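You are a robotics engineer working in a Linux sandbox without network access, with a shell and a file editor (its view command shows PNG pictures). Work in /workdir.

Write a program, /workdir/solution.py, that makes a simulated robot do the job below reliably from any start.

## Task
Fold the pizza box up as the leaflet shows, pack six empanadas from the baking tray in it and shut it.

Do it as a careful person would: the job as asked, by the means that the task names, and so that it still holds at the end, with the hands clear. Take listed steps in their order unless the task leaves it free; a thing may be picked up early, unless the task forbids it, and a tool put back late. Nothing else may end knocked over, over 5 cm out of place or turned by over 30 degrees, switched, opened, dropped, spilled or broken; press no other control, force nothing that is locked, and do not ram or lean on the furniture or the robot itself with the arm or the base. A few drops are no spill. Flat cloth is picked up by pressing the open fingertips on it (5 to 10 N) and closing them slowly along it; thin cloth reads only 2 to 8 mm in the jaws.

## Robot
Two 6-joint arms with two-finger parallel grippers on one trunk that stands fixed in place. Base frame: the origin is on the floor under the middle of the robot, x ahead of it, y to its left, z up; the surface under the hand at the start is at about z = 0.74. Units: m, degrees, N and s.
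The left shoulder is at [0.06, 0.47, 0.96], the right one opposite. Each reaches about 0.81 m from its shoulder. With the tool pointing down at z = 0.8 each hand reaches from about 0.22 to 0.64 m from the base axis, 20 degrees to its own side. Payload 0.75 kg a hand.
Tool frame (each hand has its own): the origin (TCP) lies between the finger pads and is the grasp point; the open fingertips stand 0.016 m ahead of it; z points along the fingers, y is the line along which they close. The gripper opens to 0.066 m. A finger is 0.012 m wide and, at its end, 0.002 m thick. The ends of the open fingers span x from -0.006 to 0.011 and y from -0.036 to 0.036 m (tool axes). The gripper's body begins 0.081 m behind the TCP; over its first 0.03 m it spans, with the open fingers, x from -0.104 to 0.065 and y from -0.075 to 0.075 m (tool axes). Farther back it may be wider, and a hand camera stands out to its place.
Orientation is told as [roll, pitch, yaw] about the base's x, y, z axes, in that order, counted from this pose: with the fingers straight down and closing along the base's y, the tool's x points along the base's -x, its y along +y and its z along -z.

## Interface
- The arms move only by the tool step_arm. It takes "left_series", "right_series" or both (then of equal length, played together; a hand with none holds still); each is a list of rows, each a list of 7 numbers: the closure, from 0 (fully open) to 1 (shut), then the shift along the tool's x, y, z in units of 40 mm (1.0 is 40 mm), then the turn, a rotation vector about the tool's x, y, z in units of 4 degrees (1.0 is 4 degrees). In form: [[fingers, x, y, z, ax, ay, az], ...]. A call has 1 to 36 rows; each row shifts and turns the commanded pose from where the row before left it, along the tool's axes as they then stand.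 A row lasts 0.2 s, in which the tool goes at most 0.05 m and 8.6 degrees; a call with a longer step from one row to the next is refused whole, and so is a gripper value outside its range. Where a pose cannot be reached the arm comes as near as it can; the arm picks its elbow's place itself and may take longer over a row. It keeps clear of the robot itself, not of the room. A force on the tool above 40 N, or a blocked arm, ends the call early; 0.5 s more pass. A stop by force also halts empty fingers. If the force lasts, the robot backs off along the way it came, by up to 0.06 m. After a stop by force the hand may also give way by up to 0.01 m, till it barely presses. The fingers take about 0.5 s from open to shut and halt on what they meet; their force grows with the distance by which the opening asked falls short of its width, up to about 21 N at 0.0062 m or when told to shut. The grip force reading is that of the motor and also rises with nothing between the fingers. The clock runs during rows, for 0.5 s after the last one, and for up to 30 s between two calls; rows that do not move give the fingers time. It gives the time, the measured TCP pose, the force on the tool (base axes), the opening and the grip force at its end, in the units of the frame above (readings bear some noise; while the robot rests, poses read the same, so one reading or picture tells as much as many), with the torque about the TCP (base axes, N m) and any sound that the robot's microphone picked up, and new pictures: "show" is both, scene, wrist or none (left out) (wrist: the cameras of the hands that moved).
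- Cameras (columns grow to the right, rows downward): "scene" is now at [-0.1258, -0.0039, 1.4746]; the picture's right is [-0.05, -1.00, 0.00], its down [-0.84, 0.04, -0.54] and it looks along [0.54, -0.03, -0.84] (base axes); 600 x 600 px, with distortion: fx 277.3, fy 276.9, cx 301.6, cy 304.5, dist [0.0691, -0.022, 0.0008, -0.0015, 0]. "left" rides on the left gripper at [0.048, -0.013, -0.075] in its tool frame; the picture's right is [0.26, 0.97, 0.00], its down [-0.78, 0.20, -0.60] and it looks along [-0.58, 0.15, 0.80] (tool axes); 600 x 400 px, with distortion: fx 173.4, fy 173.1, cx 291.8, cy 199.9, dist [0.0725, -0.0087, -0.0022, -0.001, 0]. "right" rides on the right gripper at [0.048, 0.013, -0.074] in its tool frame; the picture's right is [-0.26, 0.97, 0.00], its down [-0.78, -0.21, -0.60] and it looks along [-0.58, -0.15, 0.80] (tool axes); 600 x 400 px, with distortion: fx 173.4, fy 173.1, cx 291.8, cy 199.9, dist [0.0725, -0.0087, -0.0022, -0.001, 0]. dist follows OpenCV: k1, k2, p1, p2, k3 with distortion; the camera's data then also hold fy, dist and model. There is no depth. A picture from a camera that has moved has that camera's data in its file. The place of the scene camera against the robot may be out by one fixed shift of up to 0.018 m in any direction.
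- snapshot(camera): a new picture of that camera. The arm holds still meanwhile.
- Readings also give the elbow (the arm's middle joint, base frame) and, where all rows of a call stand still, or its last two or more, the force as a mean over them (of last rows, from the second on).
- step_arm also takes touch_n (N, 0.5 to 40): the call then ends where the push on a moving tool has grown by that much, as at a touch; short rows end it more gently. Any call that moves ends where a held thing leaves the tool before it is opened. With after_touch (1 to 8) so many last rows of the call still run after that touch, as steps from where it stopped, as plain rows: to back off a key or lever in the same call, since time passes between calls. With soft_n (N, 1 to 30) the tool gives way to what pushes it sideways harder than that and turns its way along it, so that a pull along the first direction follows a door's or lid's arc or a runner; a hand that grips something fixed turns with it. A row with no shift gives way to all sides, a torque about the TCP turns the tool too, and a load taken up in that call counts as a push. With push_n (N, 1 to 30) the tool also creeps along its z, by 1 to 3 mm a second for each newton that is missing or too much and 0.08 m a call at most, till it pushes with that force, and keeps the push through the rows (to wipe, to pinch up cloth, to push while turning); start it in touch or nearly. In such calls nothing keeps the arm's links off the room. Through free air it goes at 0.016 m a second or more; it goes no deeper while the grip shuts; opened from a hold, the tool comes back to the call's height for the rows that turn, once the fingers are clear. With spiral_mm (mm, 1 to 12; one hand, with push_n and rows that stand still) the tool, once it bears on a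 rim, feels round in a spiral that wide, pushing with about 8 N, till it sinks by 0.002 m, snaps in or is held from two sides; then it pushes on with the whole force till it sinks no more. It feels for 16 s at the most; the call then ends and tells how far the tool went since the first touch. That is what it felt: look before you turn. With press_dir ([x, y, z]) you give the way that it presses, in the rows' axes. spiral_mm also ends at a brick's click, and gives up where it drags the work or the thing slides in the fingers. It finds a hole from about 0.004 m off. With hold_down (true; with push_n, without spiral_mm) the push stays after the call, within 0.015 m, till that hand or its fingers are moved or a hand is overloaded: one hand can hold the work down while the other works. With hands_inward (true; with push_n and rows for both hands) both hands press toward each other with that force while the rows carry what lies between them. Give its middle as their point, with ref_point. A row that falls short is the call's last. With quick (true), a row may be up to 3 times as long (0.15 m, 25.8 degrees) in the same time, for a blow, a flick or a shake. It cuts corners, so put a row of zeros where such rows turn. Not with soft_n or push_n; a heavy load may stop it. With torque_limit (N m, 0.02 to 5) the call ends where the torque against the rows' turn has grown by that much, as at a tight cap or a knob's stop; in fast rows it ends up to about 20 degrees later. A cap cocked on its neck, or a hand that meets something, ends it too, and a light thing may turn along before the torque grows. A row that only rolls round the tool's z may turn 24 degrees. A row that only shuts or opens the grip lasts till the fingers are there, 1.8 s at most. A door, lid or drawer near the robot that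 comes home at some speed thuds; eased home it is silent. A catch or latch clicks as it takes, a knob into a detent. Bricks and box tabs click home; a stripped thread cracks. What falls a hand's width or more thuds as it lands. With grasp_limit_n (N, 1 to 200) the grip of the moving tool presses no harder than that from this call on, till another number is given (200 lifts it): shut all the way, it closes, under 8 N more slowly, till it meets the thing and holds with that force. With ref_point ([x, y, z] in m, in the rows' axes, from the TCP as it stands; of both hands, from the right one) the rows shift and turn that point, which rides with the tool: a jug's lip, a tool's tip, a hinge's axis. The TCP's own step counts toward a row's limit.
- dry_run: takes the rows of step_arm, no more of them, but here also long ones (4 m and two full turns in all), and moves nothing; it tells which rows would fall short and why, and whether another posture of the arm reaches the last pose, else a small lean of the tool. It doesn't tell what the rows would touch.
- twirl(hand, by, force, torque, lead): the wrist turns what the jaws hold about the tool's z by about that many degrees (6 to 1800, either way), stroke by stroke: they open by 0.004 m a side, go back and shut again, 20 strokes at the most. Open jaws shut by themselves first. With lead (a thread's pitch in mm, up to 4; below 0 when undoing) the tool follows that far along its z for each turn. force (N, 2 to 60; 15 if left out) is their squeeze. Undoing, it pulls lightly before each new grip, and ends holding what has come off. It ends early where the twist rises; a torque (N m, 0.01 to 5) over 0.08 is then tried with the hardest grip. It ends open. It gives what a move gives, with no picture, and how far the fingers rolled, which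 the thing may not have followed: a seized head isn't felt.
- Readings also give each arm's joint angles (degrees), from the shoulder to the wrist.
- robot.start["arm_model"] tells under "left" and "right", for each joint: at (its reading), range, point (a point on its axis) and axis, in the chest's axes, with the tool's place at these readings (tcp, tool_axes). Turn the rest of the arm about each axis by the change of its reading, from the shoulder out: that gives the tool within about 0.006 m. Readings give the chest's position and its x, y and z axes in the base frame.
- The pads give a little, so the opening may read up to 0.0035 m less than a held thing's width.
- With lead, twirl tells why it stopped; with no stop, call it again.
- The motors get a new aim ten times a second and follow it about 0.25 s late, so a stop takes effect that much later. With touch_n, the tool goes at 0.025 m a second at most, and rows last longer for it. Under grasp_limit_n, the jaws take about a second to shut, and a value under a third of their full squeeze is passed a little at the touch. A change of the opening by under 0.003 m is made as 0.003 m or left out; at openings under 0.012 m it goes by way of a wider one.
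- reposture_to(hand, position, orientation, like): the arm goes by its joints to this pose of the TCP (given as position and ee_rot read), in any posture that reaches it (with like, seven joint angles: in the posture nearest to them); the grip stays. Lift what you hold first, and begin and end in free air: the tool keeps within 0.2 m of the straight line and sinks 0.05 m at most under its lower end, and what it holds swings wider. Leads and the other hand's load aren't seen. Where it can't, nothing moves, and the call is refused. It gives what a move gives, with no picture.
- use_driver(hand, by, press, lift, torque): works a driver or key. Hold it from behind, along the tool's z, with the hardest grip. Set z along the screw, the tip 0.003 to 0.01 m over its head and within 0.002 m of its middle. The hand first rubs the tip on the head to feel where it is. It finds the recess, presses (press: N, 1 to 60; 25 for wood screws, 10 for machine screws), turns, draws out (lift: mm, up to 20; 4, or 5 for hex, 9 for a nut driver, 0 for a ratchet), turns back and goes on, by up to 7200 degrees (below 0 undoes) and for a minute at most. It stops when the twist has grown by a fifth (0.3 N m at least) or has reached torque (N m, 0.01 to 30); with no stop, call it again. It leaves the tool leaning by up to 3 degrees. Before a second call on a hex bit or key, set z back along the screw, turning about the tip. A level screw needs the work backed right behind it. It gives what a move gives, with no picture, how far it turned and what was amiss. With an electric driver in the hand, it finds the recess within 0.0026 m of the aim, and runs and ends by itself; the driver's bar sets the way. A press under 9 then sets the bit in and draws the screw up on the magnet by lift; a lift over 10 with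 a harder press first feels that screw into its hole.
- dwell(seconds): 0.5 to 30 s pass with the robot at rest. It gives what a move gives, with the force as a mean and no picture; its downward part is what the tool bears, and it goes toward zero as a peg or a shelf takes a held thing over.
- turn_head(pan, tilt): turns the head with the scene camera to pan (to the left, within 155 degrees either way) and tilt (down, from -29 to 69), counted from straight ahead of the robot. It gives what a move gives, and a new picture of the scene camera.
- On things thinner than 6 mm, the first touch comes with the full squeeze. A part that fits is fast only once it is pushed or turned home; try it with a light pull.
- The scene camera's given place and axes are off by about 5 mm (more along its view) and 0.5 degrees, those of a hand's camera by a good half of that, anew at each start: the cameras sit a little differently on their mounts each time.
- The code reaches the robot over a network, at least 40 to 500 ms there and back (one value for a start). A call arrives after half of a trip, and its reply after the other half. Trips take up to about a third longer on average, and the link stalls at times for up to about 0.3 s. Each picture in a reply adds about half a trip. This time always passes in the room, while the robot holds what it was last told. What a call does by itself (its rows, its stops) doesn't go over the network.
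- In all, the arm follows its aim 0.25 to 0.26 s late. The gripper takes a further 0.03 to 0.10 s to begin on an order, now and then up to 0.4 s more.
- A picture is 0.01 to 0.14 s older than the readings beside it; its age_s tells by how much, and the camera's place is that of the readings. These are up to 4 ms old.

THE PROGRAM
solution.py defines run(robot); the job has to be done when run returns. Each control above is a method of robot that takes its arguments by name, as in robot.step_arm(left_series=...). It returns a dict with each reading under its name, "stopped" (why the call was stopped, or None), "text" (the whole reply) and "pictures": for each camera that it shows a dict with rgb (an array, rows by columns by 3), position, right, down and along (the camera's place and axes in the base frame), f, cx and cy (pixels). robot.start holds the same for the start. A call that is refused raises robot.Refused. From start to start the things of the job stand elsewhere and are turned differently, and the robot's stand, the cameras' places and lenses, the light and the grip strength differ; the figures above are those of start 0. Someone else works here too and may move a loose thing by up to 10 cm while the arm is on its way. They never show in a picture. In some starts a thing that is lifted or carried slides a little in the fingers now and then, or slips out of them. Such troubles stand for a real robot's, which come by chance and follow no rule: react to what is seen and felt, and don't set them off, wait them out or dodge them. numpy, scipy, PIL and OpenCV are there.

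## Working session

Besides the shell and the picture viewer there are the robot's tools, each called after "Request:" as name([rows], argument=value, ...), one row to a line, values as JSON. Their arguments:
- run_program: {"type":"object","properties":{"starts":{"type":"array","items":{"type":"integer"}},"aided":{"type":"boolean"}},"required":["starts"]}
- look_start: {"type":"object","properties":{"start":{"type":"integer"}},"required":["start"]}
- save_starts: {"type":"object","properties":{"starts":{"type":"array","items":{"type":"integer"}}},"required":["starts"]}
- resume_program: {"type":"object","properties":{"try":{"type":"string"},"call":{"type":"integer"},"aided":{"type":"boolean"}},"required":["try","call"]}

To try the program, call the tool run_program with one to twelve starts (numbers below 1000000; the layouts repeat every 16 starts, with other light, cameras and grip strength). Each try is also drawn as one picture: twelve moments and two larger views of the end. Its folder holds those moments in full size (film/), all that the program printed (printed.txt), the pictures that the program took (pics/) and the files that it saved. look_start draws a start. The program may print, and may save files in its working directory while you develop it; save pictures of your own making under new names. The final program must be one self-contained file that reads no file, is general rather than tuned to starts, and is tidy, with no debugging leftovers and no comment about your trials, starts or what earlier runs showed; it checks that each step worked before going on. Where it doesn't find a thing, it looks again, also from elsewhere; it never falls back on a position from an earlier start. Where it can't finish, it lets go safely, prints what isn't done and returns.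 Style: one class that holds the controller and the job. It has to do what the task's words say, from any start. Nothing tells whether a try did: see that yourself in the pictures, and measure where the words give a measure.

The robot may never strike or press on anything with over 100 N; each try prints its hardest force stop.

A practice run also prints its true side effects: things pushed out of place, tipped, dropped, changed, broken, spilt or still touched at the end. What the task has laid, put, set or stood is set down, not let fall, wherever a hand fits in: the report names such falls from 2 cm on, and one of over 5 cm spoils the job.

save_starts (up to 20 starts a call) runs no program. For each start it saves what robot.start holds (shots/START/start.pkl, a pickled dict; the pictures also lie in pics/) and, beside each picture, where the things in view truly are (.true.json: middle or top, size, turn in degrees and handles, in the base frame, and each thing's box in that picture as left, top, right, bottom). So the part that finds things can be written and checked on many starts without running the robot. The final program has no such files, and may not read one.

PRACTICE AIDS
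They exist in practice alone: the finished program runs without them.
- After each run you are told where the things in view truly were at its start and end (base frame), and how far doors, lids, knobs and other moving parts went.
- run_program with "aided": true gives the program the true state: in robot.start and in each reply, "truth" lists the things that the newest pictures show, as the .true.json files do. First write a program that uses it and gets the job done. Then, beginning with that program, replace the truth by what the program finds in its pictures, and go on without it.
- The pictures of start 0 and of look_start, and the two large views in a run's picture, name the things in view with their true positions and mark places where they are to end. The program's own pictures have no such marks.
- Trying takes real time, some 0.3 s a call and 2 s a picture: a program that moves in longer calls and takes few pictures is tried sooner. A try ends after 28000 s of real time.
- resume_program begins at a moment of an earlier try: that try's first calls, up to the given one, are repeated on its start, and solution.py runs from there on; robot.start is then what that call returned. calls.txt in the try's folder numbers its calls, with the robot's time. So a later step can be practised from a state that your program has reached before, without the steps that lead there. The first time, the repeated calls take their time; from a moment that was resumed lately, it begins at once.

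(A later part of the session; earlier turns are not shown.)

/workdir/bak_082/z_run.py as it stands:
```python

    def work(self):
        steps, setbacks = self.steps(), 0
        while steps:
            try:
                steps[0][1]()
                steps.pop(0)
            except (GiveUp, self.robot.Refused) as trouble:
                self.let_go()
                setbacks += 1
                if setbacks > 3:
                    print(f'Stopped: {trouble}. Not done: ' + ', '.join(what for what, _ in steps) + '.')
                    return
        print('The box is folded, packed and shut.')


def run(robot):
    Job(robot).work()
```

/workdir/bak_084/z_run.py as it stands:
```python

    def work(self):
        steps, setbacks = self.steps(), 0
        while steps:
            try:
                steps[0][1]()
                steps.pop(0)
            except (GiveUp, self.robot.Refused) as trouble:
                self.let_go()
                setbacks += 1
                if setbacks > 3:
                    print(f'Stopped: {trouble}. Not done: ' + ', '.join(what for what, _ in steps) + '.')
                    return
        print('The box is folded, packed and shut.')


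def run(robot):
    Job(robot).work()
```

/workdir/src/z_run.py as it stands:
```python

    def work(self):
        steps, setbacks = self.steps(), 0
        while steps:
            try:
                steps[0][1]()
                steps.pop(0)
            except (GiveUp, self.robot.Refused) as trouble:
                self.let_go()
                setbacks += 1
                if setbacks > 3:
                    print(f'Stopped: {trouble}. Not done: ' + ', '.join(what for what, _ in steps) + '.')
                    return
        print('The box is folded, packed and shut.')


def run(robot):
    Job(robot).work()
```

Request:
run_program(starts=[70,76,80,82,83,87,89,91,93], aided=true)

```text
start 70: the program ran to its end; ended at 1608 s after 1151 calls; force stops 2, the hardest at 40 N; side effects: none; picture: runs/086_start70/film.png
truly, at the start (base frame, m): pizza box middle [0.43, -0.1, 0.741], turned -180.0 degrees; empanada middle [0.372, 0.327, 0.757], turned -13.0 degrees; pizza box inside top [0.43, -0.102, 0.743], turned -180.0 degrees; empanada middle [0.453, 0.299, 0.757], turned 165.0 degrees; empanada middle [0.51, 0.199, 0.757], turned 158.0 degrees; empanada middle [0.535, 0.271, 0.757], turned -26.0 degrees; empanada middle [0.347, 0.255, 0.757], turned -24.0 degrees; empanada middle [0.429, 0.227, 0.757], turned -16.0 degrees; baking tray middle [0.441, 0.263, 0.746], turned -109.0 degrees; pizza box right side middle [0.299, -0.1, 0.741], turned to 0.0 degrees (shut 90.0, open 0.0); pizza box right front ear middle [0.299, 0.037, 0.741], turned to -0.0 degrees (shut 90.0, open 0.0); pizza box front wall middle [0.43, 0.036, 0.741], turned to -0.0 degrees (shut 90.0, open 0.0); pizza box wall top middle [0.43, 0.064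, 0.741], turned to 0.0 degrees (shut 90.0, open 0.0); pizza box right back ear middle [0.299, -0.236, 0.741], turned to 0.0 degrees (shut 90.0, open 0.0); pizza box inner wall middle [0.43, 0.091, 0.741], turned to 0.0 degrees (shut 90.0, open 0.0); pizza box back wall middle [0.43, -0.237, 0.741], turned to -0.0 degrees (shut 90.0, open 0.0)
truly, at the end (base frame, m): pizza box middle [0.355, -0.012, 0.741], turned 176.0 degrees; baking tray middle [0.441, 0.263, 0.746], turned -109.0 degrees
truly, parts that move: pizza box right side turns from 90 (shut) to 0 (open) degrees: 0 at the start, 0 to 153.7 on the way, 91 at the end; pizza box right front ear turns from 90 (shut) to 0 (open) degrees: -0 at the start, -57.9 to 168.5 on the way, 89.6 at the end; pizza box front wall turns from 90 (shut) to 0 (open) degrees: -0 at the start, -0.2 to 91.1 on the way, 89.4 at the end; pizza box wall top turns from 90 (shut) to 0 (open) degrees: 0 at the start, 0 to 98.2 on the way, 89.7 at the end; pizza box right back ear turns from 90 (shut) to 0 (open) degrees: 0 at the start, -58.4 to 171.6 on the way, 89.5 at the end; pizza box inner wall turns from 90 (shut) to 0 (open) degrees: 0 at the start, -1.2 to 109.2 on the way, 89.5 at the end; pizza box back wall turns from 90 (shut) to 0 (open) degrees: -0 at the start, -0.9 to 90.6 on the way, 87.5 at the end; pizza box lid flap turns from 90 (shut) to 0 (open) degrees: 0 at the start, 0 to 111.9 on the way, 86.6 at the end

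start 76: the program ran to its end; ended at 1754 s after 1336 calls; force stops 7, the hardest at 56 N; side effects: none; picture: runs/086_start76/film.png
truly, at the start (base frame, m): pizza box middle [0.43, -0.1, 0.741], turned -180.0 degrees; empanada middle [0.446, 0.317, 0.757], turned -175.0 degrees; pizza box inside top [0.43, -0.102, 0.743], turned -180.0 degrees; empanada middle [0.448, 0.241, 0.757], turned 6.0 degrees; empanada middle [0.534, 0.244, 0.757], turned -172.0 degrees; empanada middle [0.363, 0.238, 0.757], turned 175.0 degrees; empanada middle [0.36, 0.314, 0.757], turned -1.0 degrees; empanada middle [0.532, 0.32, 0.757], turned 177.0 degrees; pizza box right front ear middle [0.299, 0.037, 0.741], turned to -0.0 degrees (shut 90.0, open 0.0); pizza box right side middle [0.299, -0.1, 0.741], turned to 0.0 degrees (shut 90.0, open 0.0); pizza box front wall middle [0.43, 0.036, 0.741], turned to -0.0 degrees (shut 90.0, open 0.0); pizza box wall top middle [0.43, 0.064, 0.741], turned to 0.0 degrees (shut 90.0, open 0.0); baking tray middle [0.447, 0.279, 0.746], turned 92.0 degrees; pizza box inner wall middle [0.43, 0.091, 0.741], turned to 0.0 degrees (shut 90.0, open 0.0); pizza box right back ear middle [0.299, -0.236, 0.741], turned to 0.0 degrees (shut 90.0, open 0.0); pizza box back wall middle [0.43, -0.237, 0.741], turned to -0.0 degrees (shut 90.0, open 0.0)
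truly, at the end (base frame, m): pizza box middle [0.409, 0.054, 0.741], turned 169.0 degrees; empanada middle [0.459, -0.006, 0.756], turned -101.0 degrees; pizza box inside top [0.409, 0.052, 0.743], turned 169.0 degrees; empanada middle [0.402, 0.008, 0.756], turned 77.0 degrees; empanada middle [0.349, 0.022, 0.756], turned 81.0 degrees; empanada middle [0.477, 0.08, 0.756], turned -101.0 degrees; empanada middle [0.421, 0.09, 0.756], turned 79.0 degrees; empanada middle [0.366, 0.103, 0.756], turned 80.0 degrees; pizza box lid flap middle [0.336, -0.307, 0.818], turned to 66.9 degrees (shut 90.0, open 0.0); baking tray middle [0.447, 0.279, 0.746], turned 92.0 degrees; pizza box left lid wing middle [0.455, -0.222, 0.789], turned to 96.2 degrees (shut 90.0, open 0.0); pizza box lid middle [0.357, -0.204, 0.77], turned to 15.3 degrees (shut 90.0, open 0.0); pizza box right lid wing middle [0.255, -0.182, 0.789], turned to 84.7 degrees (shut 90.0, open 0.0); pizza box wall top middle [0.43, 0.161, 0.791], turned to 88.3 degrees (shut 90.0, open 0.0); pizza box front wall middle [0.431, 0.164, 0.766], turned to 89.4 degrees (shut 90.0, open 0.0); pizza box inner wall middle [0.43, 0.157, 0.767], turned to 90.9 degrees (shut 90.0, open 0.0)
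truly, parts that move: pizza box right front ear turns from 90 (shut) to 0 (open) degrees: -0 at the start, -36 to 168 on the way, 89.6 at the end; pizza box right side turns from 90 (shut) to 0 (open) degrees: 0 at the start, 0 to 150.8 on the way, 89.1 at the end; pizza box front wall turns from 90 (shut) to 0 (open) degrees: -0 at the start, -0.2 to 90.8 on the way, 89.4 at the end; pizza box wall top turns from 90 (shut) to 0 (open) degrees: 0 at the start, 0 to 97.5 on the way, 88.3 at the end; pizza box inner wall turns from 90 (shut) to 0 (open) degrees: 0 at the start, -0.1 to 109.5 on the way, 90.9 at the end; pizza box right back ear turns from 90 (shut) to 0 (open) degrees: 0 at the start, -36.6 to 169.9 on the way, 89.9 at the end; pizza box back wall turns from 90 (shut) to 0 (open) degrees: -0 at the start, -0.7 to 90.5 on the way, 0 at the end; pizza box lid flap turns from 90 (shut) to 0 (open) degrees: 0 at the start, 0 to 111 on the way, 66.9 at the end

start 80: the program ran to its end; ended at 1513 s after 1145 calls; force stops 3, the hardest at 40 N; side effects: none; picture: runs/086_start80/film.png
truly, at the start (base frame, m): pizza box middle [0.43, -0.1, 0.741], turned -180.0 degrees; empanada middle [0.49, 0.329, 0.757], turned -161.0 degrees; pizza box inside top [0.43, -0.102, 0.743], turned -180.0 degrees; empanada middle [0.427, 0.233, 0.757], turned 10.0 degrees; empanada middle [0.407, 0.307, 0.757], turned 21.0 degrees; empanada middle [0.51, 0.255, 0.757], turned 18.0 degrees; empanada middle [0.593, 0.277, 0.757], turned -168.0 degrees; empanada middle [0.574, 0.351, 0.757], turned 8.0 degrees; baking tray middle [0.5, 0.292, 0.746], turned -75.0 degrees; pizza box right front ear middle [0.299, 0.037, 0.741], turned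 to -0.0 degrees (shut 90.0, open 0.0); pizza box right side middle [0.299, -0.1, 0.741], turned to 0.0 degrees (shut 90.0, open 0.0); pizza box front wall middle [0.43, 0.036, 0.741], turned to -0.0 degrees (shut 90.0, open 0.0); pizza box inner wall middle [0.43, 0.091, 0.741], turned to 0.0 degrees (shut 90.0, open 0.0); pizza box wall top middle [0.43, 0.064, 0.741], turned to 0.0 degrees (shut 90.0, open 0.0); pizza box right back ear middle [0.299, -0.236, 0.741], turned to 0.0 degrees (shut 90.0, open 0.0); pizza box back wall middle [0.43, -0.237, 0.741], turned to -0.0 degrees (shut 90.0, open 0.0)
truly, at the end (base frame, m): pizza box middle [0.348, -0.011, 0.741], turned 176.0 degrees; baking tray middle [0.501, 0.293, 0.746], turned -75.0 degrees
truly, parts that move: pizza box right front ear turns from 90 (shut) to 0 (open) degrees: -0 at the start, -13.9 to 166.6 on the way, 89.6 at the end; pizza box right side turns from 90 (shut) to 0 (open) degrees: 0 at the start, 0 to 140.9 on the way, 89.5 at the end; pizza box front wall turns from 90 (shut) to 0 (open) degrees: -0 at the start, -0.2 to 91.3 on the way, 89.4 at the end; pizza box inner wall turns from 90 (shut) to 0 (open) degrees: 0 at the start, -0.1 to 109.1 on the way, 89.8 at the end; pizza box wall top turns from 90 (shut) to 0 (open) degrees: 0 at the start, 0 to 98.1 on the way, 89.3 at the end; pizza box right back ear turns from 90 (shut) to 0 (open) degrees: 0 at the start, -13.9 to 171.7 on the way, 89.5 at the end; pizza box back wall turns from 90 (shut) to 0 (open) degrees: -0 at the start, -0.9 to 90.5 on the way, 87.5 at the end; pizza box lid flap turns from 90 (shut) to 0 (open) degrees: 0 at the start, 0 to 109.8 on the way, 85.8 at the end

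start 82: the program ran to its end; ended at 1781 s after 1310 calls; force stops 2, the hardest at 40 N; side effects: none; picture: runs/086_start82/film.png
truly, at the start (base frame, m): pizza box middle [0.43, -0.1, 0.741], turned -180.0 degrees; empanada middle [0.496, 0.244, 0.757], turned -11.0 degrees; pizza box inside top [0.43, -0.102, 0.743], turned -180.0 degrees; empanada middle [0.579, 0.223, 0.757], turned 163.0 degrees; empanada middle [0.412, 0.265, 0.757], turned -19.0 degrees; empanada middle [0.514, 0.318, 0.757], turned 170.0 degrees; empanada middle [0.598, 0.297, 0.757], turned -21.0 degrees; empanada middle [0.431, 0.339, 0.757], turned -8.0 degrees; pizza box right front ear middle [0.299, 0.037, 0.741], turned to -0.0 degrees (shut 90.0, open 0.0); pizza box right side middle [0.299, -0.1, 0.741], turned to 0.0 degrees (shut 90.0, open 0.0); pizza box front wall middle [0.43, 0.036, 0.741], turned to -0.0 degrees (shut 90.0, open 0.0); pizza box wall top middle [0.43, 0.064, 0.741], turned to 0.0 degrees (shut 90.0, open 0.0); pizza box inner wall middle [0.43, 0.091, 0.741], turned to 0.0 degrees (shut 90.0, open 0.0); baking tray middle [0.505, 0.281, 0.746], turned -104.0 degrees; pizza box right back ear middle [0.299, -0.236, 0.741], turned to 0.0 degrees (shut 90.0, open 0.0); pizza box back wall middle [0.43, -0.237, 0.741], turned to -0.0 degrees (shut 90.0, open 0.0)
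truly, at the end (base frame, m): pizza box middle [0.352, -0.001, 0.741], turned -177.0 degrees; empanada middle [0.415, -0.038, 0.756], turned -87.0 degrees; pizza box inside top [0.352, -0.003, 0.743], turned -177.0 degrees; empanada middle [0.358, -0.044, 0.756], turned -87.0 degrees; empanada middle [0.303, -0.047, 0.756], turned 88.0 degrees; empanada middle [0.412, 0.04, 0.756], turned -87.0 degrees; empanada middle [0.355, 0.039, 0.756], turned -87.0 degrees; empanada middle [0.301, 0.036, 0.756], turned 90.0 degrees; pizza box lid flap middle [0.369, -0.361, 0.839], turned to 65.8 degrees (shut 90.0, open 0.0); pizza box right lid wing middle [0.262, -0.262, 0.799], turned to 91.1 degrees (shut 90.0, open 0.0); pizza box lid middle [0.364, -0.261, 0.78], turned to 21.2 degrees (shut 90.0, open 0.0); pizza box left lid wing middle [0.464, -0.253, 0.799], turned to 96.1 degrees (shut 90.0, open 0.0); baking tray middle [0.505, 0.281, 0.746], turned -104.0 degrees
truly, parts that move: pizza box right front ear turns from 90 (shut) to 0 (open) degrees: -0 at the start, -44.5 to 162.3 on the way, 89.6 at the end; pizza box right side turns from 90 (shut) to 0 (open) degrees: 0 at the start, 0 to 151.9 on the way, 90.5 at the end; pizza box front wall turns from 90 (shut) to 0 (open) degrees: -0 at the start, -0.2 to 91.2 on the way, 89.4 at the end; pizza box wall top turns from 90 (shut) to 0 (open) degrees: 0 at the start, -0.1 to 98 on the way, 89.8 at the end; pizza box inner wall turns from 90 (shut) to 0 (open) degrees: 0 at the start, 0 to 109.5 on the way, 89.4 at the end; pizza box right back ear turns from 90 (shut) to 0 (open) degrees: 0 at the start, -45 to 170.6 on the way, 90.6 at the end; pizza box back wall turns from 90 (shut) to 0 (open) degrees: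 -0 at the start, -1.1 to 2 on the way, 0 at the end; pizza box lid flap turns from 90 (shut) to 0 (open) degrees: 0 at the start, 0 to 112 on the way, 65.8 at the end

start 83: the program ran to its end; ended at 1201 s after 945 calls; force stops 5, the hardest at 40 N; side effects: none; picture: runs/086_start83/film.png
truly, at the start (base frame, m): pizza box middle [0.38, -0.05, 0.741], turned -180.0 degrees; empanada middle [0.501, 0.237, 0.757], turned -179.0 degrees; pizza box inside top [0.38, -0.052, 0.743], turned -180.0 degrees; empanada middle [0.416, 0.245, 0.757], turned -1.0 degrees; empanada middle [0.337, 0.328, 0.757], turned -8.0 degrees; empanada middle [0.33, 0.252, 0.757], turned 168.0 degrees; empanada middle [0.422, 0.32, 0.757], turned 178.0 degrees; empanada middle [0.508, 0.313, 0.757], turned 170.0 degrees; baking tray middle [0.419, 0.282, 0.746], turned 85.0 degrees; pizza box right side middle [0.249, -0.05, 0.741], turned to 0.0 degrees (shut 90.0, open 0.0); pizza box right front ear middle [0.249, 0.087, 0.741], turned to -0.0 degrees (shut 90.0, open 0.0); pizza box front wall middle [0.38, 0.086, 0.741], turned to -0.0 degrees (shut 90.0, open 0.0); pizza box wall top middle [0.38, 0.114, 0.741], turned to 0.0 degrees (shut 90.0, open 0.0); pizza box inner wall middle [0.38, 0.141, 0.741], turned to 0.0 degrees (shut 90.0, open 0.0); pizza box right back ear middle [0.249, -0.186, 0.741], turned to 0.0 degrees (shut 90.0, open 0.0); pizza box back wall middle [0.38, -0.187, 0.741], turned to -0.0 degrees (shut 90.0, open 0.0)
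truly, at the end (base frame, m): pizza box middle [0.368, -0.13, 0.741], turned -179.0 degrees; empanada middle [0.501, 0.237, 0.757], turned -179.0 degrees; pizza box inside top [0.368, -0.132, 0.743], turned -179.0 degrees; empanada middle [0.416, 0.245, 0.757], turned -1.0 degrees; empanada middle [0.337, 0.328, 0.757], turned -8.0 degrees; empanada middle [0.33, 0.252, 0.757], turned 168.0 degrees; empanada middle [0.422, 0.32, 0.757], turned 178.0 degrees; empanada middle [0.508, 0.313, 0.757], turned 170.0 degrees; pizza box lid flap middle [0.372, -0.524, 0.742], turned to 0.1 degrees (shut 90.0, open 0.0); pizza box lid middle [0.371, -0.397, 0.742], turned to -0.0 degrees (shut 90.0, open 0.0); pizza box right lid wing middle [0.249, -0.402, 0.742], turned to 0.1 degrees (shut 90.0, open 0.0); pizza box left lid wing middle [0.492, -0.399, 0.742], turned to 0.1 degrees (shut 90.0, open 0.0); pizza box right back ear middle [0.248, -0.263, 0.766], turned to -32.0 degrees (shut 90.0, open 0.0); pizza box back wall middle [0.369, -0.266, 0.742], turned to 0.0 degrees (shut 90.0, open 0.0); baking tray middle [0.419, 0.282, 0.746], turned 85.0 degrees; pizza box left back ear middle [0.484, -0.263, 0.766], turned to -15.8 degrees (shut 90.0, open 0.0)
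truly, parts that move: pizza box right side turns from 90 (shut) to 0 (open) degrees: 0 at the start, 0 to 157.7 on the way, 90.5 at the end; pizza box right front ear turns from 90 (shut) to 0 (open) degrees: -0 at the start, -66.8 to 165.5 on the way, 89.3 at the end; pizza box front wall turns from 90 (shut) to 0 (open) degrees: -0 at the start, -0.2 to 91 on the way, 44.6 at the end; pizza box wall top turns from 90 (shut) to 0 (open) degrees: 0 at the start, -8.3 to 20 on the way, 0.9 at the end; pizza box inner wall turns from 90 (shut) to 0 (open) degrees: 0 at the start, -0.1 to 118.9 on the way, 51.6 at the end; pizza box right back ear turns from 90 (shut) to 0 (open) degrees: 0 at the start, -67.2 to 0.2 on the way, -32 at the end; pizza box back wall turns from 90 (shut) to 0 (open) degrees: -0 at the start, -0.1 to 0.2 on the way, 0 at the end; pizza box lid flap turns from 90 (shut) to 0 (open) degrees: 0 at the start, 0 to 0.1 on the way, 0.1 at the end

start 87: the program ran to its end; ended at 1876 s after 1218 calls; force stops 4, the hardest at 45 N; side effects: none; picture: runs/086_start87/film.png
truly, at the start (base frame, m): pizza box middle [0.38, -0.15, 0.741], turned -180.0 degrees; empanada middle [0.4, 0.216, 0.757], turned -8.0 degrees; pizza box inside top [0.38, -0.152, 0.743], turned -180.0 degrees; empanada middle [0.485, 0.199, 0.757], turned 174.0 degrees; empanada middle [0.5, 0.273, 0.757], turned 163.0 degrees; empanada middle [0.316, 0.233, 0.757], turned 161.0 degrees; empanada middle [0.331, 0.307, 0.757], turned -15.0 degrees; empanada middle [0.416, 0.29, 0.757], turned 171.0 degrees; baking tray middle [0.408, 0.253, 0.746], turned 78.0 degrees; pizza box right front ear middle [0.249, -0.013, 0.741], turned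 to -0.0 degrees (shut 90.0, open 0.0); pizza box right side middle [0.249, -0.15, 0.741], turned to 0.0 degrees (shut 90.0, open 0.0); pizza box front wall middle [0.38, -0.014, 0.741], turned to -0.0 degrees (shut 90.0, open 0.0); pizza box inner wall middle [0.38, 0.041, 0.741], turned to 0.0 degrees (shut 90.0, open 0.0); pizza box wall top middle [0.38, 0.014, 0.741], turned to 0.0 degrees (shut 90.0, open 0.0); pizza box right back ear middle [0.249, -0.286, 0.741], turned to 0.0 degrees (shut 90.0, open 0.0); pizza box left front ear middle [0.511, -0.013, 0.741], turned to -0.0 degrees (shut 90.0, open 0.0)
truly, at the end (base frame, m): pizza box middle [0.364, -0.016, 0.741], turned 176.0 degrees; baking tray middle [0.408, 0.253, 0.746], turned 78.0 degrees
truly, parts that move: pizza box right front ear turns from 90 (shut) to 0 (open) degrees: -0 at the start, -45.1 to 155.9 on the way, 89.6 at the end; pizza box right side turns from 90 (shut) to 0 (open) degrees: 0 at the start, 0 to 152 on the way, 89.7 at the end; pizza box front wall turns from 90 (shut) to 0 (open) degrees: -0 at the start, -0.2 to 91.3 on the way, 89.4 at the end; pizza box inner wall turns from 90 (shut) to 0 (open) degrees: 0 at the start, -1.3 to 109.1 on the way, 89.2 at the end; pizza box wall top turns from 90 (shut) to 0 (open) degrees: 0 at the start, 0 to 98.3 on the way, 90 at the end; pizza box right back ear turns from 90 (shut) to 0 (open) degrees: 0 at the start, -45.7 to 170.5 on the way, 89.4 at the end; pizza box left front ear turns from 90 (shut) to 0 (open) degrees: -0 at the start, -73.8 to 169.7 on the way, 89.6 at the end; pizza box lid flap turns from 90 (shut) to 0 (open) degrees: 0 at the start, 0 to 114.4 on the way, 88.8 at the end

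start 89: the program ran to its end; ended at 2280 s after 1693 calls; force stops 5, the hardest at 46 N; side effects: none; picture: runs/086_start89/film.png
truly, at the start (base frame, m): pizza box middle [0.43, -0.1, 0.741], turned -180.0 degrees; empanada middle [0.462, 0.309, 0.757], turned 105.0 degrees; pizza box inside top [0.43, -0.102, 0.743], turned -180.0 degrees; empanada middle [0.444, 0.393, 0.757], turned -81.0 degrees; empanada middle [0.388, 0.293, 0.757], turned -74.0 degrees; empanada middle [0.406, 0.209, 0.757], turned 108.0 degrees; empanada middle [0.48, 0.225, 0.757], turned 97.0 degrees; empanada middle [0.37, 0.377, 0.757], turned 95.0 degrees; pizza box right front ear middle [0.299, 0.037, 0.741], turned to -0.0 degrees (shut 90.0, open 0.0); pizza box front wall middle [0.43, 0.036, 0.741], turned to -0.0 degrees (shut 90.0, open 0.0); pizza box wall top middle [0.43, 0.064, 0.741], turned to 0.0 degrees (shut 90.0, open 0.0); pizza box right side middle [0.299, -0.1, 0.741], turned to 0.0 degrees (shut 90.0, open 0.0); pizza box inner wall middle [0.43, 0.091, 0.741], turned to 0.0 degrees (shut 90.0, open 0.0); baking tray middle [0.425, 0.301, 0.746], turned 12.0 degrees; pizza box left front ear middle [0.561, 0.037, 0.741], turned to -0.0 degrees (shut 90.0, open 0.0); pizza box left side middle [0.561, -0.1, 0.741], turned to 0.0 degrees (shut 90.0, open 0.0)
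truly, at the end (base frame, m): pizza box middle [0.355, -0.013, 0.741], turned 179.0 degrees; empanada middle [0.409, -0.063, 0.756], turned -90.0 degrees; pizza box inside top [0.355, -0.015, 0.743], turned 179.0 degrees; empanada middle [0.353, -0.064, 0.756], turned -104.0 degrees; empanada middle [0.302, -0.057, 0.756], turned 91.0 degrees; empanada middle [0.413, 0.023, 0.756], turned 88.0 degrees; empanada middle [0.363, 0.02, 0.756], turned 85.0 degrees; empanada middle [0.368, 0.378, 0.757], turned 94.0 degrees; pizza box lid flap middle [0.347, -0.384, 0.825], turned to 62.2 degrees (shut 90.0, open 0.0); pizza box right lid wing middle [0.247, -0.272, 0.8], turned to 88.0 degrees (shut 90.0, open 0.0); pizza box lid middle [0.349, -0.276, 0.78], turned to -2.4 degrees (shut 90.0, open 0.0); pizza box left lid wing middle [0.449, -0.276, 0.8], turned to 95.8 degrees (shut 90.0, open 0.0); baking tray middle [0.422, 0.301, 0.746], turned 11.0 degrees
truly, parts that move: pizza box right front ear turns from 90 (shut) to 0 (open) degrees: -0 at the start, -27.8 to 168.7 on the way, 89.6 at the end; pizza box front wall turns from 90 (shut) to 0 (open) degrees: -0 at the start, -0.2 to 91.4 on the way, 89.4 at the end; pizza box wall top turns from 90 (shut) to 0 (open) degrees: 0 at the start, 0 to 97.8 on the way, 90.4 at the end; pizza box right side turns from 90 (shut) to 0 (open) degrees: 0 at the start, 0 to 148.3 on the way, 89.4 at the end; pizza box inner wall turns from 90 (shut) to 0 (open) degrees: 0 at the start, 0 to 109 on the way, 88.7 at the end; pizza box left front ear turns from 90 (shut) to 0 (open) degrees: -0 at the start, -35.3 to 166.5 on the way, 89.6 at the end; pizza box left side turns from 90 (shut) to 0 (open) degrees: 0 at the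 start, 0 to 150.3 on the way, 89.2 at the end; pizza box right back ear turns from 90 (shut) to 0 (open) degrees: 0 at the start, -27.9 to 170.6 on the way, 89.5 at the end

start 91: the program ran to its end; ended at 629 s after 486 calls; force stops 2, the hardest at 40 N; side effects: none; picture: runs/086_start91/film.png
truly, at the start (base frame, m): pizza box middle [0.43, -0.1, 0.741], turned -180.0 degrees; empanada middle [0.498, 0.297, 0.757], turned 52.0 degrees; pizza box inside top [0.43, -0.102, 0.743], turned -180.0 degrees; empanada middle [0.554, 0.363, 0.757], turned -134.0 degrees; empanada middle [0.384, 0.282, 0.757], turned 55.0 degrees; empanada middle [0.442, 0.232, 0.757], turned 44.0 degrees; empanada middle [0.496, 0.412, 0.757], turned 42.0 degrees; empanada middle [0.44, 0.347, 0.757], turned -127.0 degrees; pizza box right side middle [0.299, -0.1, 0.741], turned to 0.0 degrees (shut 90.0, open 0.0); pizza box right front ear middle [0.299, 0.037, 0.741], turned to -0.0 degrees (shut 90.0, open 0.0); pizza box front wall middle [0.43, 0.036, 0.741], turned to -0.0 degrees (shut 90.0, open 0.0); pizza box wall top middle [0.43, 0.064, 0.741], turned to 0.0 degrees (shut 90.0, open 0.0); pizza box inner wall middle [0.43, 0.091, 0.741], turned to 0.0 degrees (shut 90.0, open 0.0); baking tray middle [0.469, 0.322, 0.746], turned -41.0 degrees; pizza box right back ear middle [0.299, -0.236, 0.741], turned to 0.0 degrees (shut 90.0, open 0.0); pizza box back wall middle [0.43, -0.237, 0.741], turned to -0.0 degrees (shut 90.0, open 0.0)
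truly, at the end (base frame, m): pizza box middle [0.373, -0.206, 0.742], turned 180.0 degrees; empanada middle [0.498, 0.297, 0.757], turned 52.0 degrees; pizza box inside top [0.373, -0.208, 0.743], turned 180.0 degrees; empanada middle [0.554, 0.363, 0.757], turned -134.0 degrees; empanada middle [0.384, 0.282, 0.757], turned 55.0 degrees; empanada middle [0.442, 0.232, 0.757], turned 44.0 degrees; empanada middle [0.496, 0.412, 0.757], turned 42.0 degrees; empanada middle [0.44, 0.347, 0.757], turned -127.0 degrees; pizza box lid middle [0.371, -0.474, 0.741], turned to 0.0 degrees (shut 90.0, open 0.0); pizza box lid flap middle [0.37, -0.6, 0.742], turned to 0.0 degrees (shut 90.0, open 0.0); pizza box right lid wing middle [0.25, -0.476, 0.742], turned to 0.9 degrees (shut 90.0, open 0.0); pizza box left lid wing middle [0.493, -0.478, 0.742], turned to 0.1 degrees (shut 90.0, open 0.0); pizza box right back ear middle [0.256, -0.34, 0.766], turned to -17.0 degrees (shut 90.0, open 0.0); pizza box back wall middle [0.372, -0.343, 0.742], turned to -0.0 degrees (shut 90.0, open 0.0); pizza box left back ear middle [0.495, -0.339, 0.765], turned to -32.6 degrees (shut 90.0, open 0.0); baking tray middle [0.469, 0.322, 0.746], turned -41.0 degrees
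truly, parts that move: pizza box right side turns from 90 (shut) to 0 (open) degrees: 0 at the start, 0 to 151.3 on the way, 87.3 at the end; pizza box right front ear turns from 90 (shut) to 0 (open) degrees: -0 at the start, -37.9 to 160.7 on the way, 85.2 at the end; pizza box front wall turns from 90 (shut) to 0 (open) degrees: -0 at the start, -0.2 to 91.7 on the way, 51.6 at the end; pizza box wall top turns from 90 (shut) to 0 (open) degrees: 0 at the start, 0 to 17 on the way, 4.7 at the end; pizza box inner wall turns from 90 (shut) to 0 (open) degrees: 0 at the start, 0 to 30 on the way, 11.3 at the end; pizza box right back ear turns from 90 (shut) to 0 (open) degrees: 0 at the start, -38.3 to 0.1 on the way, -17 at the end; pizza box back wall turns from 90 (shut) to 0 (open) degrees: -0 at the start, -0.1 to 2.5 on the way, -0 at the end; pizza box left front ear turns from 90 (shut) to 0 (open) degrees: -0 at the start, -66.9 to 163.2 on the way, 85.7 at the end

start 93: the program ran to its end; ended at 1528 s after 986 calls; force stops 2, the hardest at 40 N; side effects: none; picture: runs/086_start93/film.png
truly, at the start (base frame, m): pizza box middle [0.43, -0.1, 0.741], turned -180.0 degrees; empanada middle [0.544, 0.278, 0.757], turned -161.0 degrees; pizza box inside top [0.43, -0.102, 0.743], turned -180.0 degrees; empanada middle [0.376, 0.241, 0.757], turned -174.0 degrees; empanada middle [0.443, 0.334, 0.757], turned -164.0 degrees; empanada middle [0.359, 0.315, 0.757], turned 10.0 degrees; empanada middle [0.46, 0.259, 0.757], turned 17.0 degrees; empanada middle [0.527, 0.352, 0.757], turned -172.0 degrees; pizza box right front ear middle [0.299, 0.037, 0.741], turned to -0.0 degrees (shut 90.0, open 0.0); pizza box right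 side middle [0.299, -0.1, 0.741], turned to 0.0 degrees (shut 90.0, open 0.0); pizza box front wall middle [0.43, 0.036, 0.741], turned to -0.0 degrees (shut 90.0, open 0.0); pizza box wall top middle [0.43, 0.064, 0.741], turned to 0.0 degrees (shut 90.0, open 0.0); pizza box inner wall middle [0.43, 0.091, 0.741], turned to 0.0 degrees (shut 90.0, open 0.0); baking tray middle [0.452, 0.296, 0.746], turned 103.0 degrees; pizza box right back ear middle [0.299, -0.236, 0.741], turned to 0.0 degrees (shut 90.0, open 0.0); pizza box back wall middle [0.43, -0.237, 0.741], turned to -0.0 degrees (shut 90.0, open 0.0)
truly, at the end (base frame, m): pizza box middle [0.365, -0.014, 0.741], turned 178.0 degrees; baking tray middle [0.452, 0.299, 0.746], turned 103.0 degrees
truly, parts that move: pizza box right front ear turns from 90 (shut) to 0 (open) degrees: -0 at the start, -38.7 to 159.9 on the way, 89.6 at the end; pizza box right side turns from 90 (shut) to 0 (open) degrees: 0 at the start, 0 to 150.4 on the way, 89.5 at the end; pizza box front wall turns from 90 (shut) to 0 (open) degrees: -0 at the start, -0.2 to 91 on the way, 89.4 at the end; pizza box wall top turns from 90 (shut) to 0 (open) degrees: 0 at the start, -0.1 to 97.5 on the way, 90.3 at the end; pizza box inner wall turns from 90 (shut) to 0 (open) degrees: 0 at the start, -0.1 to 109.3 on the way, 88.9 at the end; pizza box right back ear turns from 90 (shut) to 0 (open) degrees: 0 at the start, -39.3 to 169.7 on the way, 89.4 at the end; pizza box back wall turns from 90 (shut) to 0 (open) degrees: -0 at the start, -0.8 to 90.6 on the way, 87.6 at the end; pizza box left front ear turns from 90 (shut) to 0 (open) degrees: -0 at the start, -63.8 to 167.7 on the way, 89.6 at the end
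```

```bash
cd /workdir; for d in runs/086_*; do echo "$d: $(grep -E '^== |GIVEUP|ERROR' $d/log.txt | sed -E 's/== ([0-9]) t=([0-9]+).*/\1:\2/' | cut -c1-90 | tr '\n' ' ')"; done
```

```text
runs/086_start70: 0:99 1:465 2:626 3:665 4:762 5:825 6:1255 7:1317 8:1527 9:1607 
runs/086_start76: 0:96 1:414 2:546 3:582 4:676 5:734 6:1161 7:1218 8:1421 GIVEUP shut the lid the box is not where it should be shut hover GIVEUP shut the lid the box is not where it should be shut swing hover 
runs/086_start80: 0:95 1:446 2:568 3:604 4:695 5:754 6:1143 7:1200 8:1437 9:1513 
runs/086_start82: 0:96 1:408 2:560 3:597 4:695 5:755 6:1070 7:1117 8:1316 GIVEUP shut the lid the lid does not stay shut shut GIVEUP shut the lid the lid does not stay shut shut 
runs/086_start83: 0:85 1:374 2:524 3:558 GIVEUP lock the inner wall the front wall does not lock lock_front GIVEUP lock the inner wall the front wall does not lock lock_front 
runs/086_start87: 0:105 1:576 2:762 3:803 4:912 5:980 6:1426 7:1492 8:1783 9:1876 
runs/086_start89: 0:92 1:431 2:565 3:601 4:810 5:865 6:1397 7:1454 GIVEUP pack the empanadas not all six are in the box pack GIVEUP pack the empanadas not all six are in the box pack 
runs/086_start91: 0:91 1:367 2:488 3:522 GIVEUP lock the inner wall a place is out of reach lock_front roll wrap press go lay GIVEUP lock the inner wall a place is out of reach lock_front roll wrap press go lay 
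runs/086_start93: 0:106 1:427 2:568 3:610 4:710 5:779 6:1136 7:1202 8:1440 9:1528 
```

```bash
cd /workdir && F='s/ (be|fe|s|w)[+-]=-?[0-9]+\[-?[0-9]+\]//g; s/>>\[.slip.\] ?/S /g'; for s in 70 76 80 82 83 87 89 91 93; do echo "## $s $(awk '/^== 3/{f=1} /^== 4/{f=0} f' runs/086_start$s/log.txt | grep -m5 'push l' | sed -E 's/.*err \(([^)]*)\).*(\[[^]]*\]) (o[^ ]*).*/\2\3/' | tr '\n' ' ')"; done; for s in 83 91; do echo "### $s"; awk '/^== 2/{f=1} f' runs/086_start$s/log.txt | sed -E "$F" | cut -c1-130 | sed -n '3,14p' | grep -v under; done
```

```text
## 70 [89 16 3 1,-1]o0,-0/34 [91 28 8 1,-1]o0,-0/38 [91 41 9 1,-1]o0,-0/31 [91 58 9 1,-1]o0,-0/26 [91 67 8 1,-1]o0,-0/23 
## 76 [90 4 20 0,1]o0,0/28 [91 10 27 0,2]o-0,-0/33 [91 14 33 0,2]o-0,-0/29 [91 27 35 0,1]o-0,-0/22 [91 41 35 0,1]o-0,-0/21 
## 80 [90 10 14 -0,1]o0,-0/24 [91 19 23 -0,1]o0,0/25 [91 28 26 -0,1]o0,-0/20 [91 44 26 -0,1]o0,-0/19 [91 54 26 -0,1]o0,-0/19 
## 82 [90 6 20 0,-1]o0,-0/33 [91 13 28 0,-1]o0,-0/35 [91 23 31 0,-1]o0,-0/30 [91 42 31 0,-1]o0,-0/22 [91 52 30 0,-1]o0,-0/23 
## 83 [88 9 16 2,1]o0,-0/36 [74 7 14 5,-25]o4,3/3 [62 6 13 6,-48]o1,0/18 [68 6 13 6,-48]o1,0/16 [74 6 13 6,-48]o1,0/12 
## 87 [90 15 3 0,-1]o-0,-0/21 [91 26 8 0,-1]o0,-0/27 [91 37 10 0,-1]o0,-0/23 [91 56 10 0,-1]o0,-0/21 [91 67 9 0,-1]o0,-0/16 
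## 89 [90 6 20 2,0]o0,0/38 [60 2 17 5,-49]o4,2/2 [61 2 16 5,-52]o1,1/21 [67 2 16 5,-52]o1,0/14 [73 2 16 5,-52]o1,1/15 
## 91 [89 8 14 1,0]o0,-0/35 [90 13 21 1,-1]o4,2/3 [76 6 13 3,-32]o1,-0/22 [84 6 13 3,-32]o1,-0/19 [89 6 13 3,-32]o1,-0/13 
## 93 [90 4 19 -0,0]o-0,-0/23 [91 11 28 -0,0]o-0,-0/26 [91 17 34 -0,0]o-0,-0/22 [91 34 34 -0,0]o-0,-0/21 [91 45 33 -0,0]o-0,-0/16 
### 83
    hold r tip (-17 -15 3) err (0 0 -0) F (-7 -7 22) w0.0/0 g25
L26 t544 l0.64 (364 -111 3.3) e(-2 -2 -1) inner=6[10]
    [76 2,2]
L27 t559 l0.63 (364 -110 3.3) e(-2 -1 -1) front=38[35] inner=7[12]
   
== 3 t=558.6
    stand l tip (-21 115 69) err (-1 0 -0) F (-7 9 3) w65.8/66 g0
    push l tip (-19 107 72) err (1 -4 3) F (1 1 4) w65.8/66 g0 [88 9 16 2,1] o0,-0/36
    push l tip (-21 101 70) err (-0 0 0) F (1 -1 -0) w65.9/66 g0 >>['FORCE'] [74 7 14 5,-25] o4,3/3
    push l tip (-25 94 72) err (-5 -5 3) F (-5 9 3) w65.9/66 g0 [62 6 13 6,-48] o1,0/18
    push l tip (-27 85 71) err (-7 -2 3) F (-7 10 3) w65.9/66 g0 [68 6 13 6,-48] o1,0/16
### 91
    hold r tip (-19 -15 3) err (0 0 -0) F (-7 -8 23) w0.0/0 g18
L22 t509 l0.66 (371 -111 2.2) e(-0 -1 0) inner=5[9]
    [80 0,2]
L23 t522 l0.65 (371 -109 2.3) e(-0 -0 0) front=42[37] inner=5[12]
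   
== 3 t=522.2
    stand l tip (-20 116 68) err (-0 1 -1) F (6 -8 -4) w65.8/66 g0
    push l tip (-19 107 75) err (1 -4 5) F (3 -1 2) w65.8/66 g0 [89 8 14 1,0] o0,-0/35
    push l tip (-21 101 71) err (-0 0 0) F (0 3 1) w66.0/66 g0 >>['FORCE'] [90 13 21 1,-1] o4,2/3
    push l tip (-22 94 73) err (-2 -4 5) F (-5 8 4) w65.8/66 g0 [76 6 13 3,-32] o1,-0/22
    push l tip (-25 85 73) err (-5 -2 4) F (-4 10 3) w65.8/66 g0 [84 6 13 3,-32] o1,-0/19
```

```bash
cd /workdir && F='s/ (be|fe|s)[+-]=-?[0-9]+\[-?[0-9]+\]//g; s/ (top|inner|front)=-?[0-9]+\[-?[0-9]+\]//g; s/>>\[.slip.\] ?/S /g'; for s in 76 82; do echo "### $s"; awk '/^== 6/{f=1} /^== 7/{f=0} f' runs/086_start$s/log.txt | sed -E "$F" | cut -c1-130 | tail -5|head -4;  awk '/^== 8/{f=1} f' runs/086_start$s/log.txt | sed -E "$F" | cut -c1-330 | sed -n '2,6p'; done; grep -h -A1 'flap r tip' runs/08[56]_*/log.txt | grep -o '^ *\[[^]]*\]' | tr -s ' \n' ' '; echo; awk '/^== 7/{f=1} f' runs/086_start89/log.txt | sed -E "$F" | grep -B1 -A3 'd(.*' | tail -n +22 | cut -c1-130 | head -12
```

```text
### 76
L54 t1189 r0.61 (360 -17 -2.2) e(0 -4 1) w-=85[89]
    flap r tip (2 -380 17) err (2 0 -0) F (-2 -1 7) w2.3/0 g11
    [? 13 63 -0,4]
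L55 t1216 r0.61 (354 -8 -1.9) e(-1 -1 1) back=15[-0] w-=85[89]
L69 t1426 l0.70 (359 -5 -3.1) e(-4 0 1)
    swung r tip (3 -26 108) err (3 1 3) F (-4 -7 5) w0.0/0 g26 [? 31 59 96 89 4,6]
    [90 55 59 96 89 4,6] S S 68:w-2 [86 72 32 3,-17] 72:w-1 [85 74 49 3,-24] 76:w1 [86 77 51 4,-26] 80:w1 [86 80 51 4,-26] 82:w-1 [86 82 51 4,-28] 84:w2 [87 83 51 3,-30] 86:w-0 [88 84 51 3,-32] 87:w1 [87 83 52 3,-39] [87 85 56 3,-40]
L70 t1490 l0.60 (358 -44 -3.5) e(-4 2 1) back=61[16] lid=44[-2] flap=60[58]
L71 t1500 l0.59 (359 -45 -3.6) e(-4 0 0) back=61[16] lid=44[54]
### 82
L50 t1089 r0.64 (356 -30 -0.3) e(1 -3 -0)
    flap r tip (-2 -379 16) err (-2 2 -2) F (1 1 4) w1.9/0 g33
    [? 68 57 -2,4]
L51 t1115 r0.60 (351 -16 -0.6) e(2 2 -1) back=20[-0] lid=-0[23] flap=64[57]
L65 t1322 l0.71 (348 -15 -0.9) e(-2 1 0) back=19[2] lid=-0[22] w+=101[96] w-=87[92]
    swung r tip (1 -34 82) err (1 -7 -23) F (-5 -6 4) w0.0/0 g26 [2 ? ? ? ? 2,2]
    [2 ? ? ? ? 2,2] 68:w-1 [-0 22 ? 3,11] 72:w-0 [-0 22 ? 3,12] 76:w-0 [-0 22 ? 3,12] 80:w-0 [-0 22 ? 3,12] 82:w1 [-0 22 ? 3,12] 84:w0 [-0 22 ? 3,12] 86:w0 [-0 22 ? 3,12] 87:w-1 [-0 22 ? 3,13] [-0 22 ? 3,13]
L66 t1388 l0.68 (350 -11 -0.3) e(0 1 -0) back=14[2] lid=1[22] flap=64[64] w+=101[96] w-=88[92]
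L67 t1397 l0.73 (349 -10 -0.4) e(-0 1 -0) back=15[2] lid=1[22] w+=101[96] w-=87[92]
 [? 15 64 2,1] [? 14 63 -1,1] [? 15 64 1,2] [? 14 63 2,1] [? 13 64 2,2] [? 17 62 -1,-2] [? 13 63 1,1] [? 22 62 2,1] [? 15 62 -1,1] [? 13 63 -0,4] [? 27 60 -0,-2] [? 68 57 -2,4] [? 14 68 0,-0] [? 14 63 3,2] [? 14 62 0,-0] 
```

```bash
cd /workdir && ls && wc -l src/*.py dev/*.py && cat mk.sh
```

```text
__pycache__
bak_078
bak_082
bak_084
dev
last.sh
mk.sh
pics
runs
shots
solution.py
src
start0
truthlist.py
   134 src/a_head.py
   296 src/b_see.py
   162 src/c_core.py
    93 src/d_look.py
   222 src/e_fold.py
   177 src/f_walls.py
    85 src/g_lid.py
    61 src/h_pack.py
   146 src/i_job.py
    18 src/z_run.py
   121 dev/base0.py
   131 dev/base1.py
    28 dev/bundle.py
   221 dev/core.py
    72 dev/dbg.py
    32 dev/exp1.py
    19 dev/fitk.py
    30 dev/fitsag.py
     7 dev/fitsag2.py
    15 dev/fitsag3.py
    20 dev/fitw.py
    86 dev/fold.py
    34 dev/geo.py
    50 dev/kin.py
    79 dev/lid.py
    66 dev/mock.py
    20 dev/mont.py
    27 dev/mos2.py
    27 dev/mosaic.py
    67 dev/pnp.py
   197 dev/see.py
    32 dev/st.py
     2 dev/sub.py
     2 dev/t.py
    29 dev/t1.py
    25 dev/t10.py
    18 dev/t11.py
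    39 dev/t2.py
    52 dev/t2x.py
    20 dev/t3.py
     9 dev/t4.py
    13 dev/t5.py
    17 dev/t6.py
     8 dev/t7.py
    18 dev/t8.py
    18 dev/t9.py
    73 dev/t_old1.py
    27 dev/t_roll.py
    10 dev/t_shut.py
    69 dev/two.py
  3224 total
#!/bin/bash
# usage: mk.sh [test file [run mark]]
cd /workdir; cat src/[a-y]_*.py > solution.py
if [ -z "$1" ]; then sed -i -E '/^ *self\.(show|note|trail|probe|spotted)\(/d' solution.py; cat src/z_run.py >> solution.py; else cat dev/dbg.py >> solution.py
if [ -n "$2" ]; then python3 - "$2" "$3" <<'P'
import json,sys,re,glob,pickle
d=glob.glob('/workdir/runs/%s'%sys.argv[1])[0]; m=sys.argv[2]
if m[0]=='L':
    f=open(d+'/looks.pkl','rb')
    for _ in range(int(m[1:])+1): L=pickle.load(f)
    st=dict(x=L['x'].tolist(),gauge=L['gauge'].tolist()); t=L.get('time',0)
else: st=json.load(open(d+'/states.json'))[m]; t=st.pop('time')
open('/workdir/solution.py','a').write('STATE=%r\n'%st)
print(d,t,[l[:60] for l in open(d+'/calls.txt') if l.split()[1:2]==['%.1f'%t]])
P
fi; cat $1 >> solution.py; fi
python3 -c "import ast;ast.parse(open('/workdir/solution.py').read())"
```

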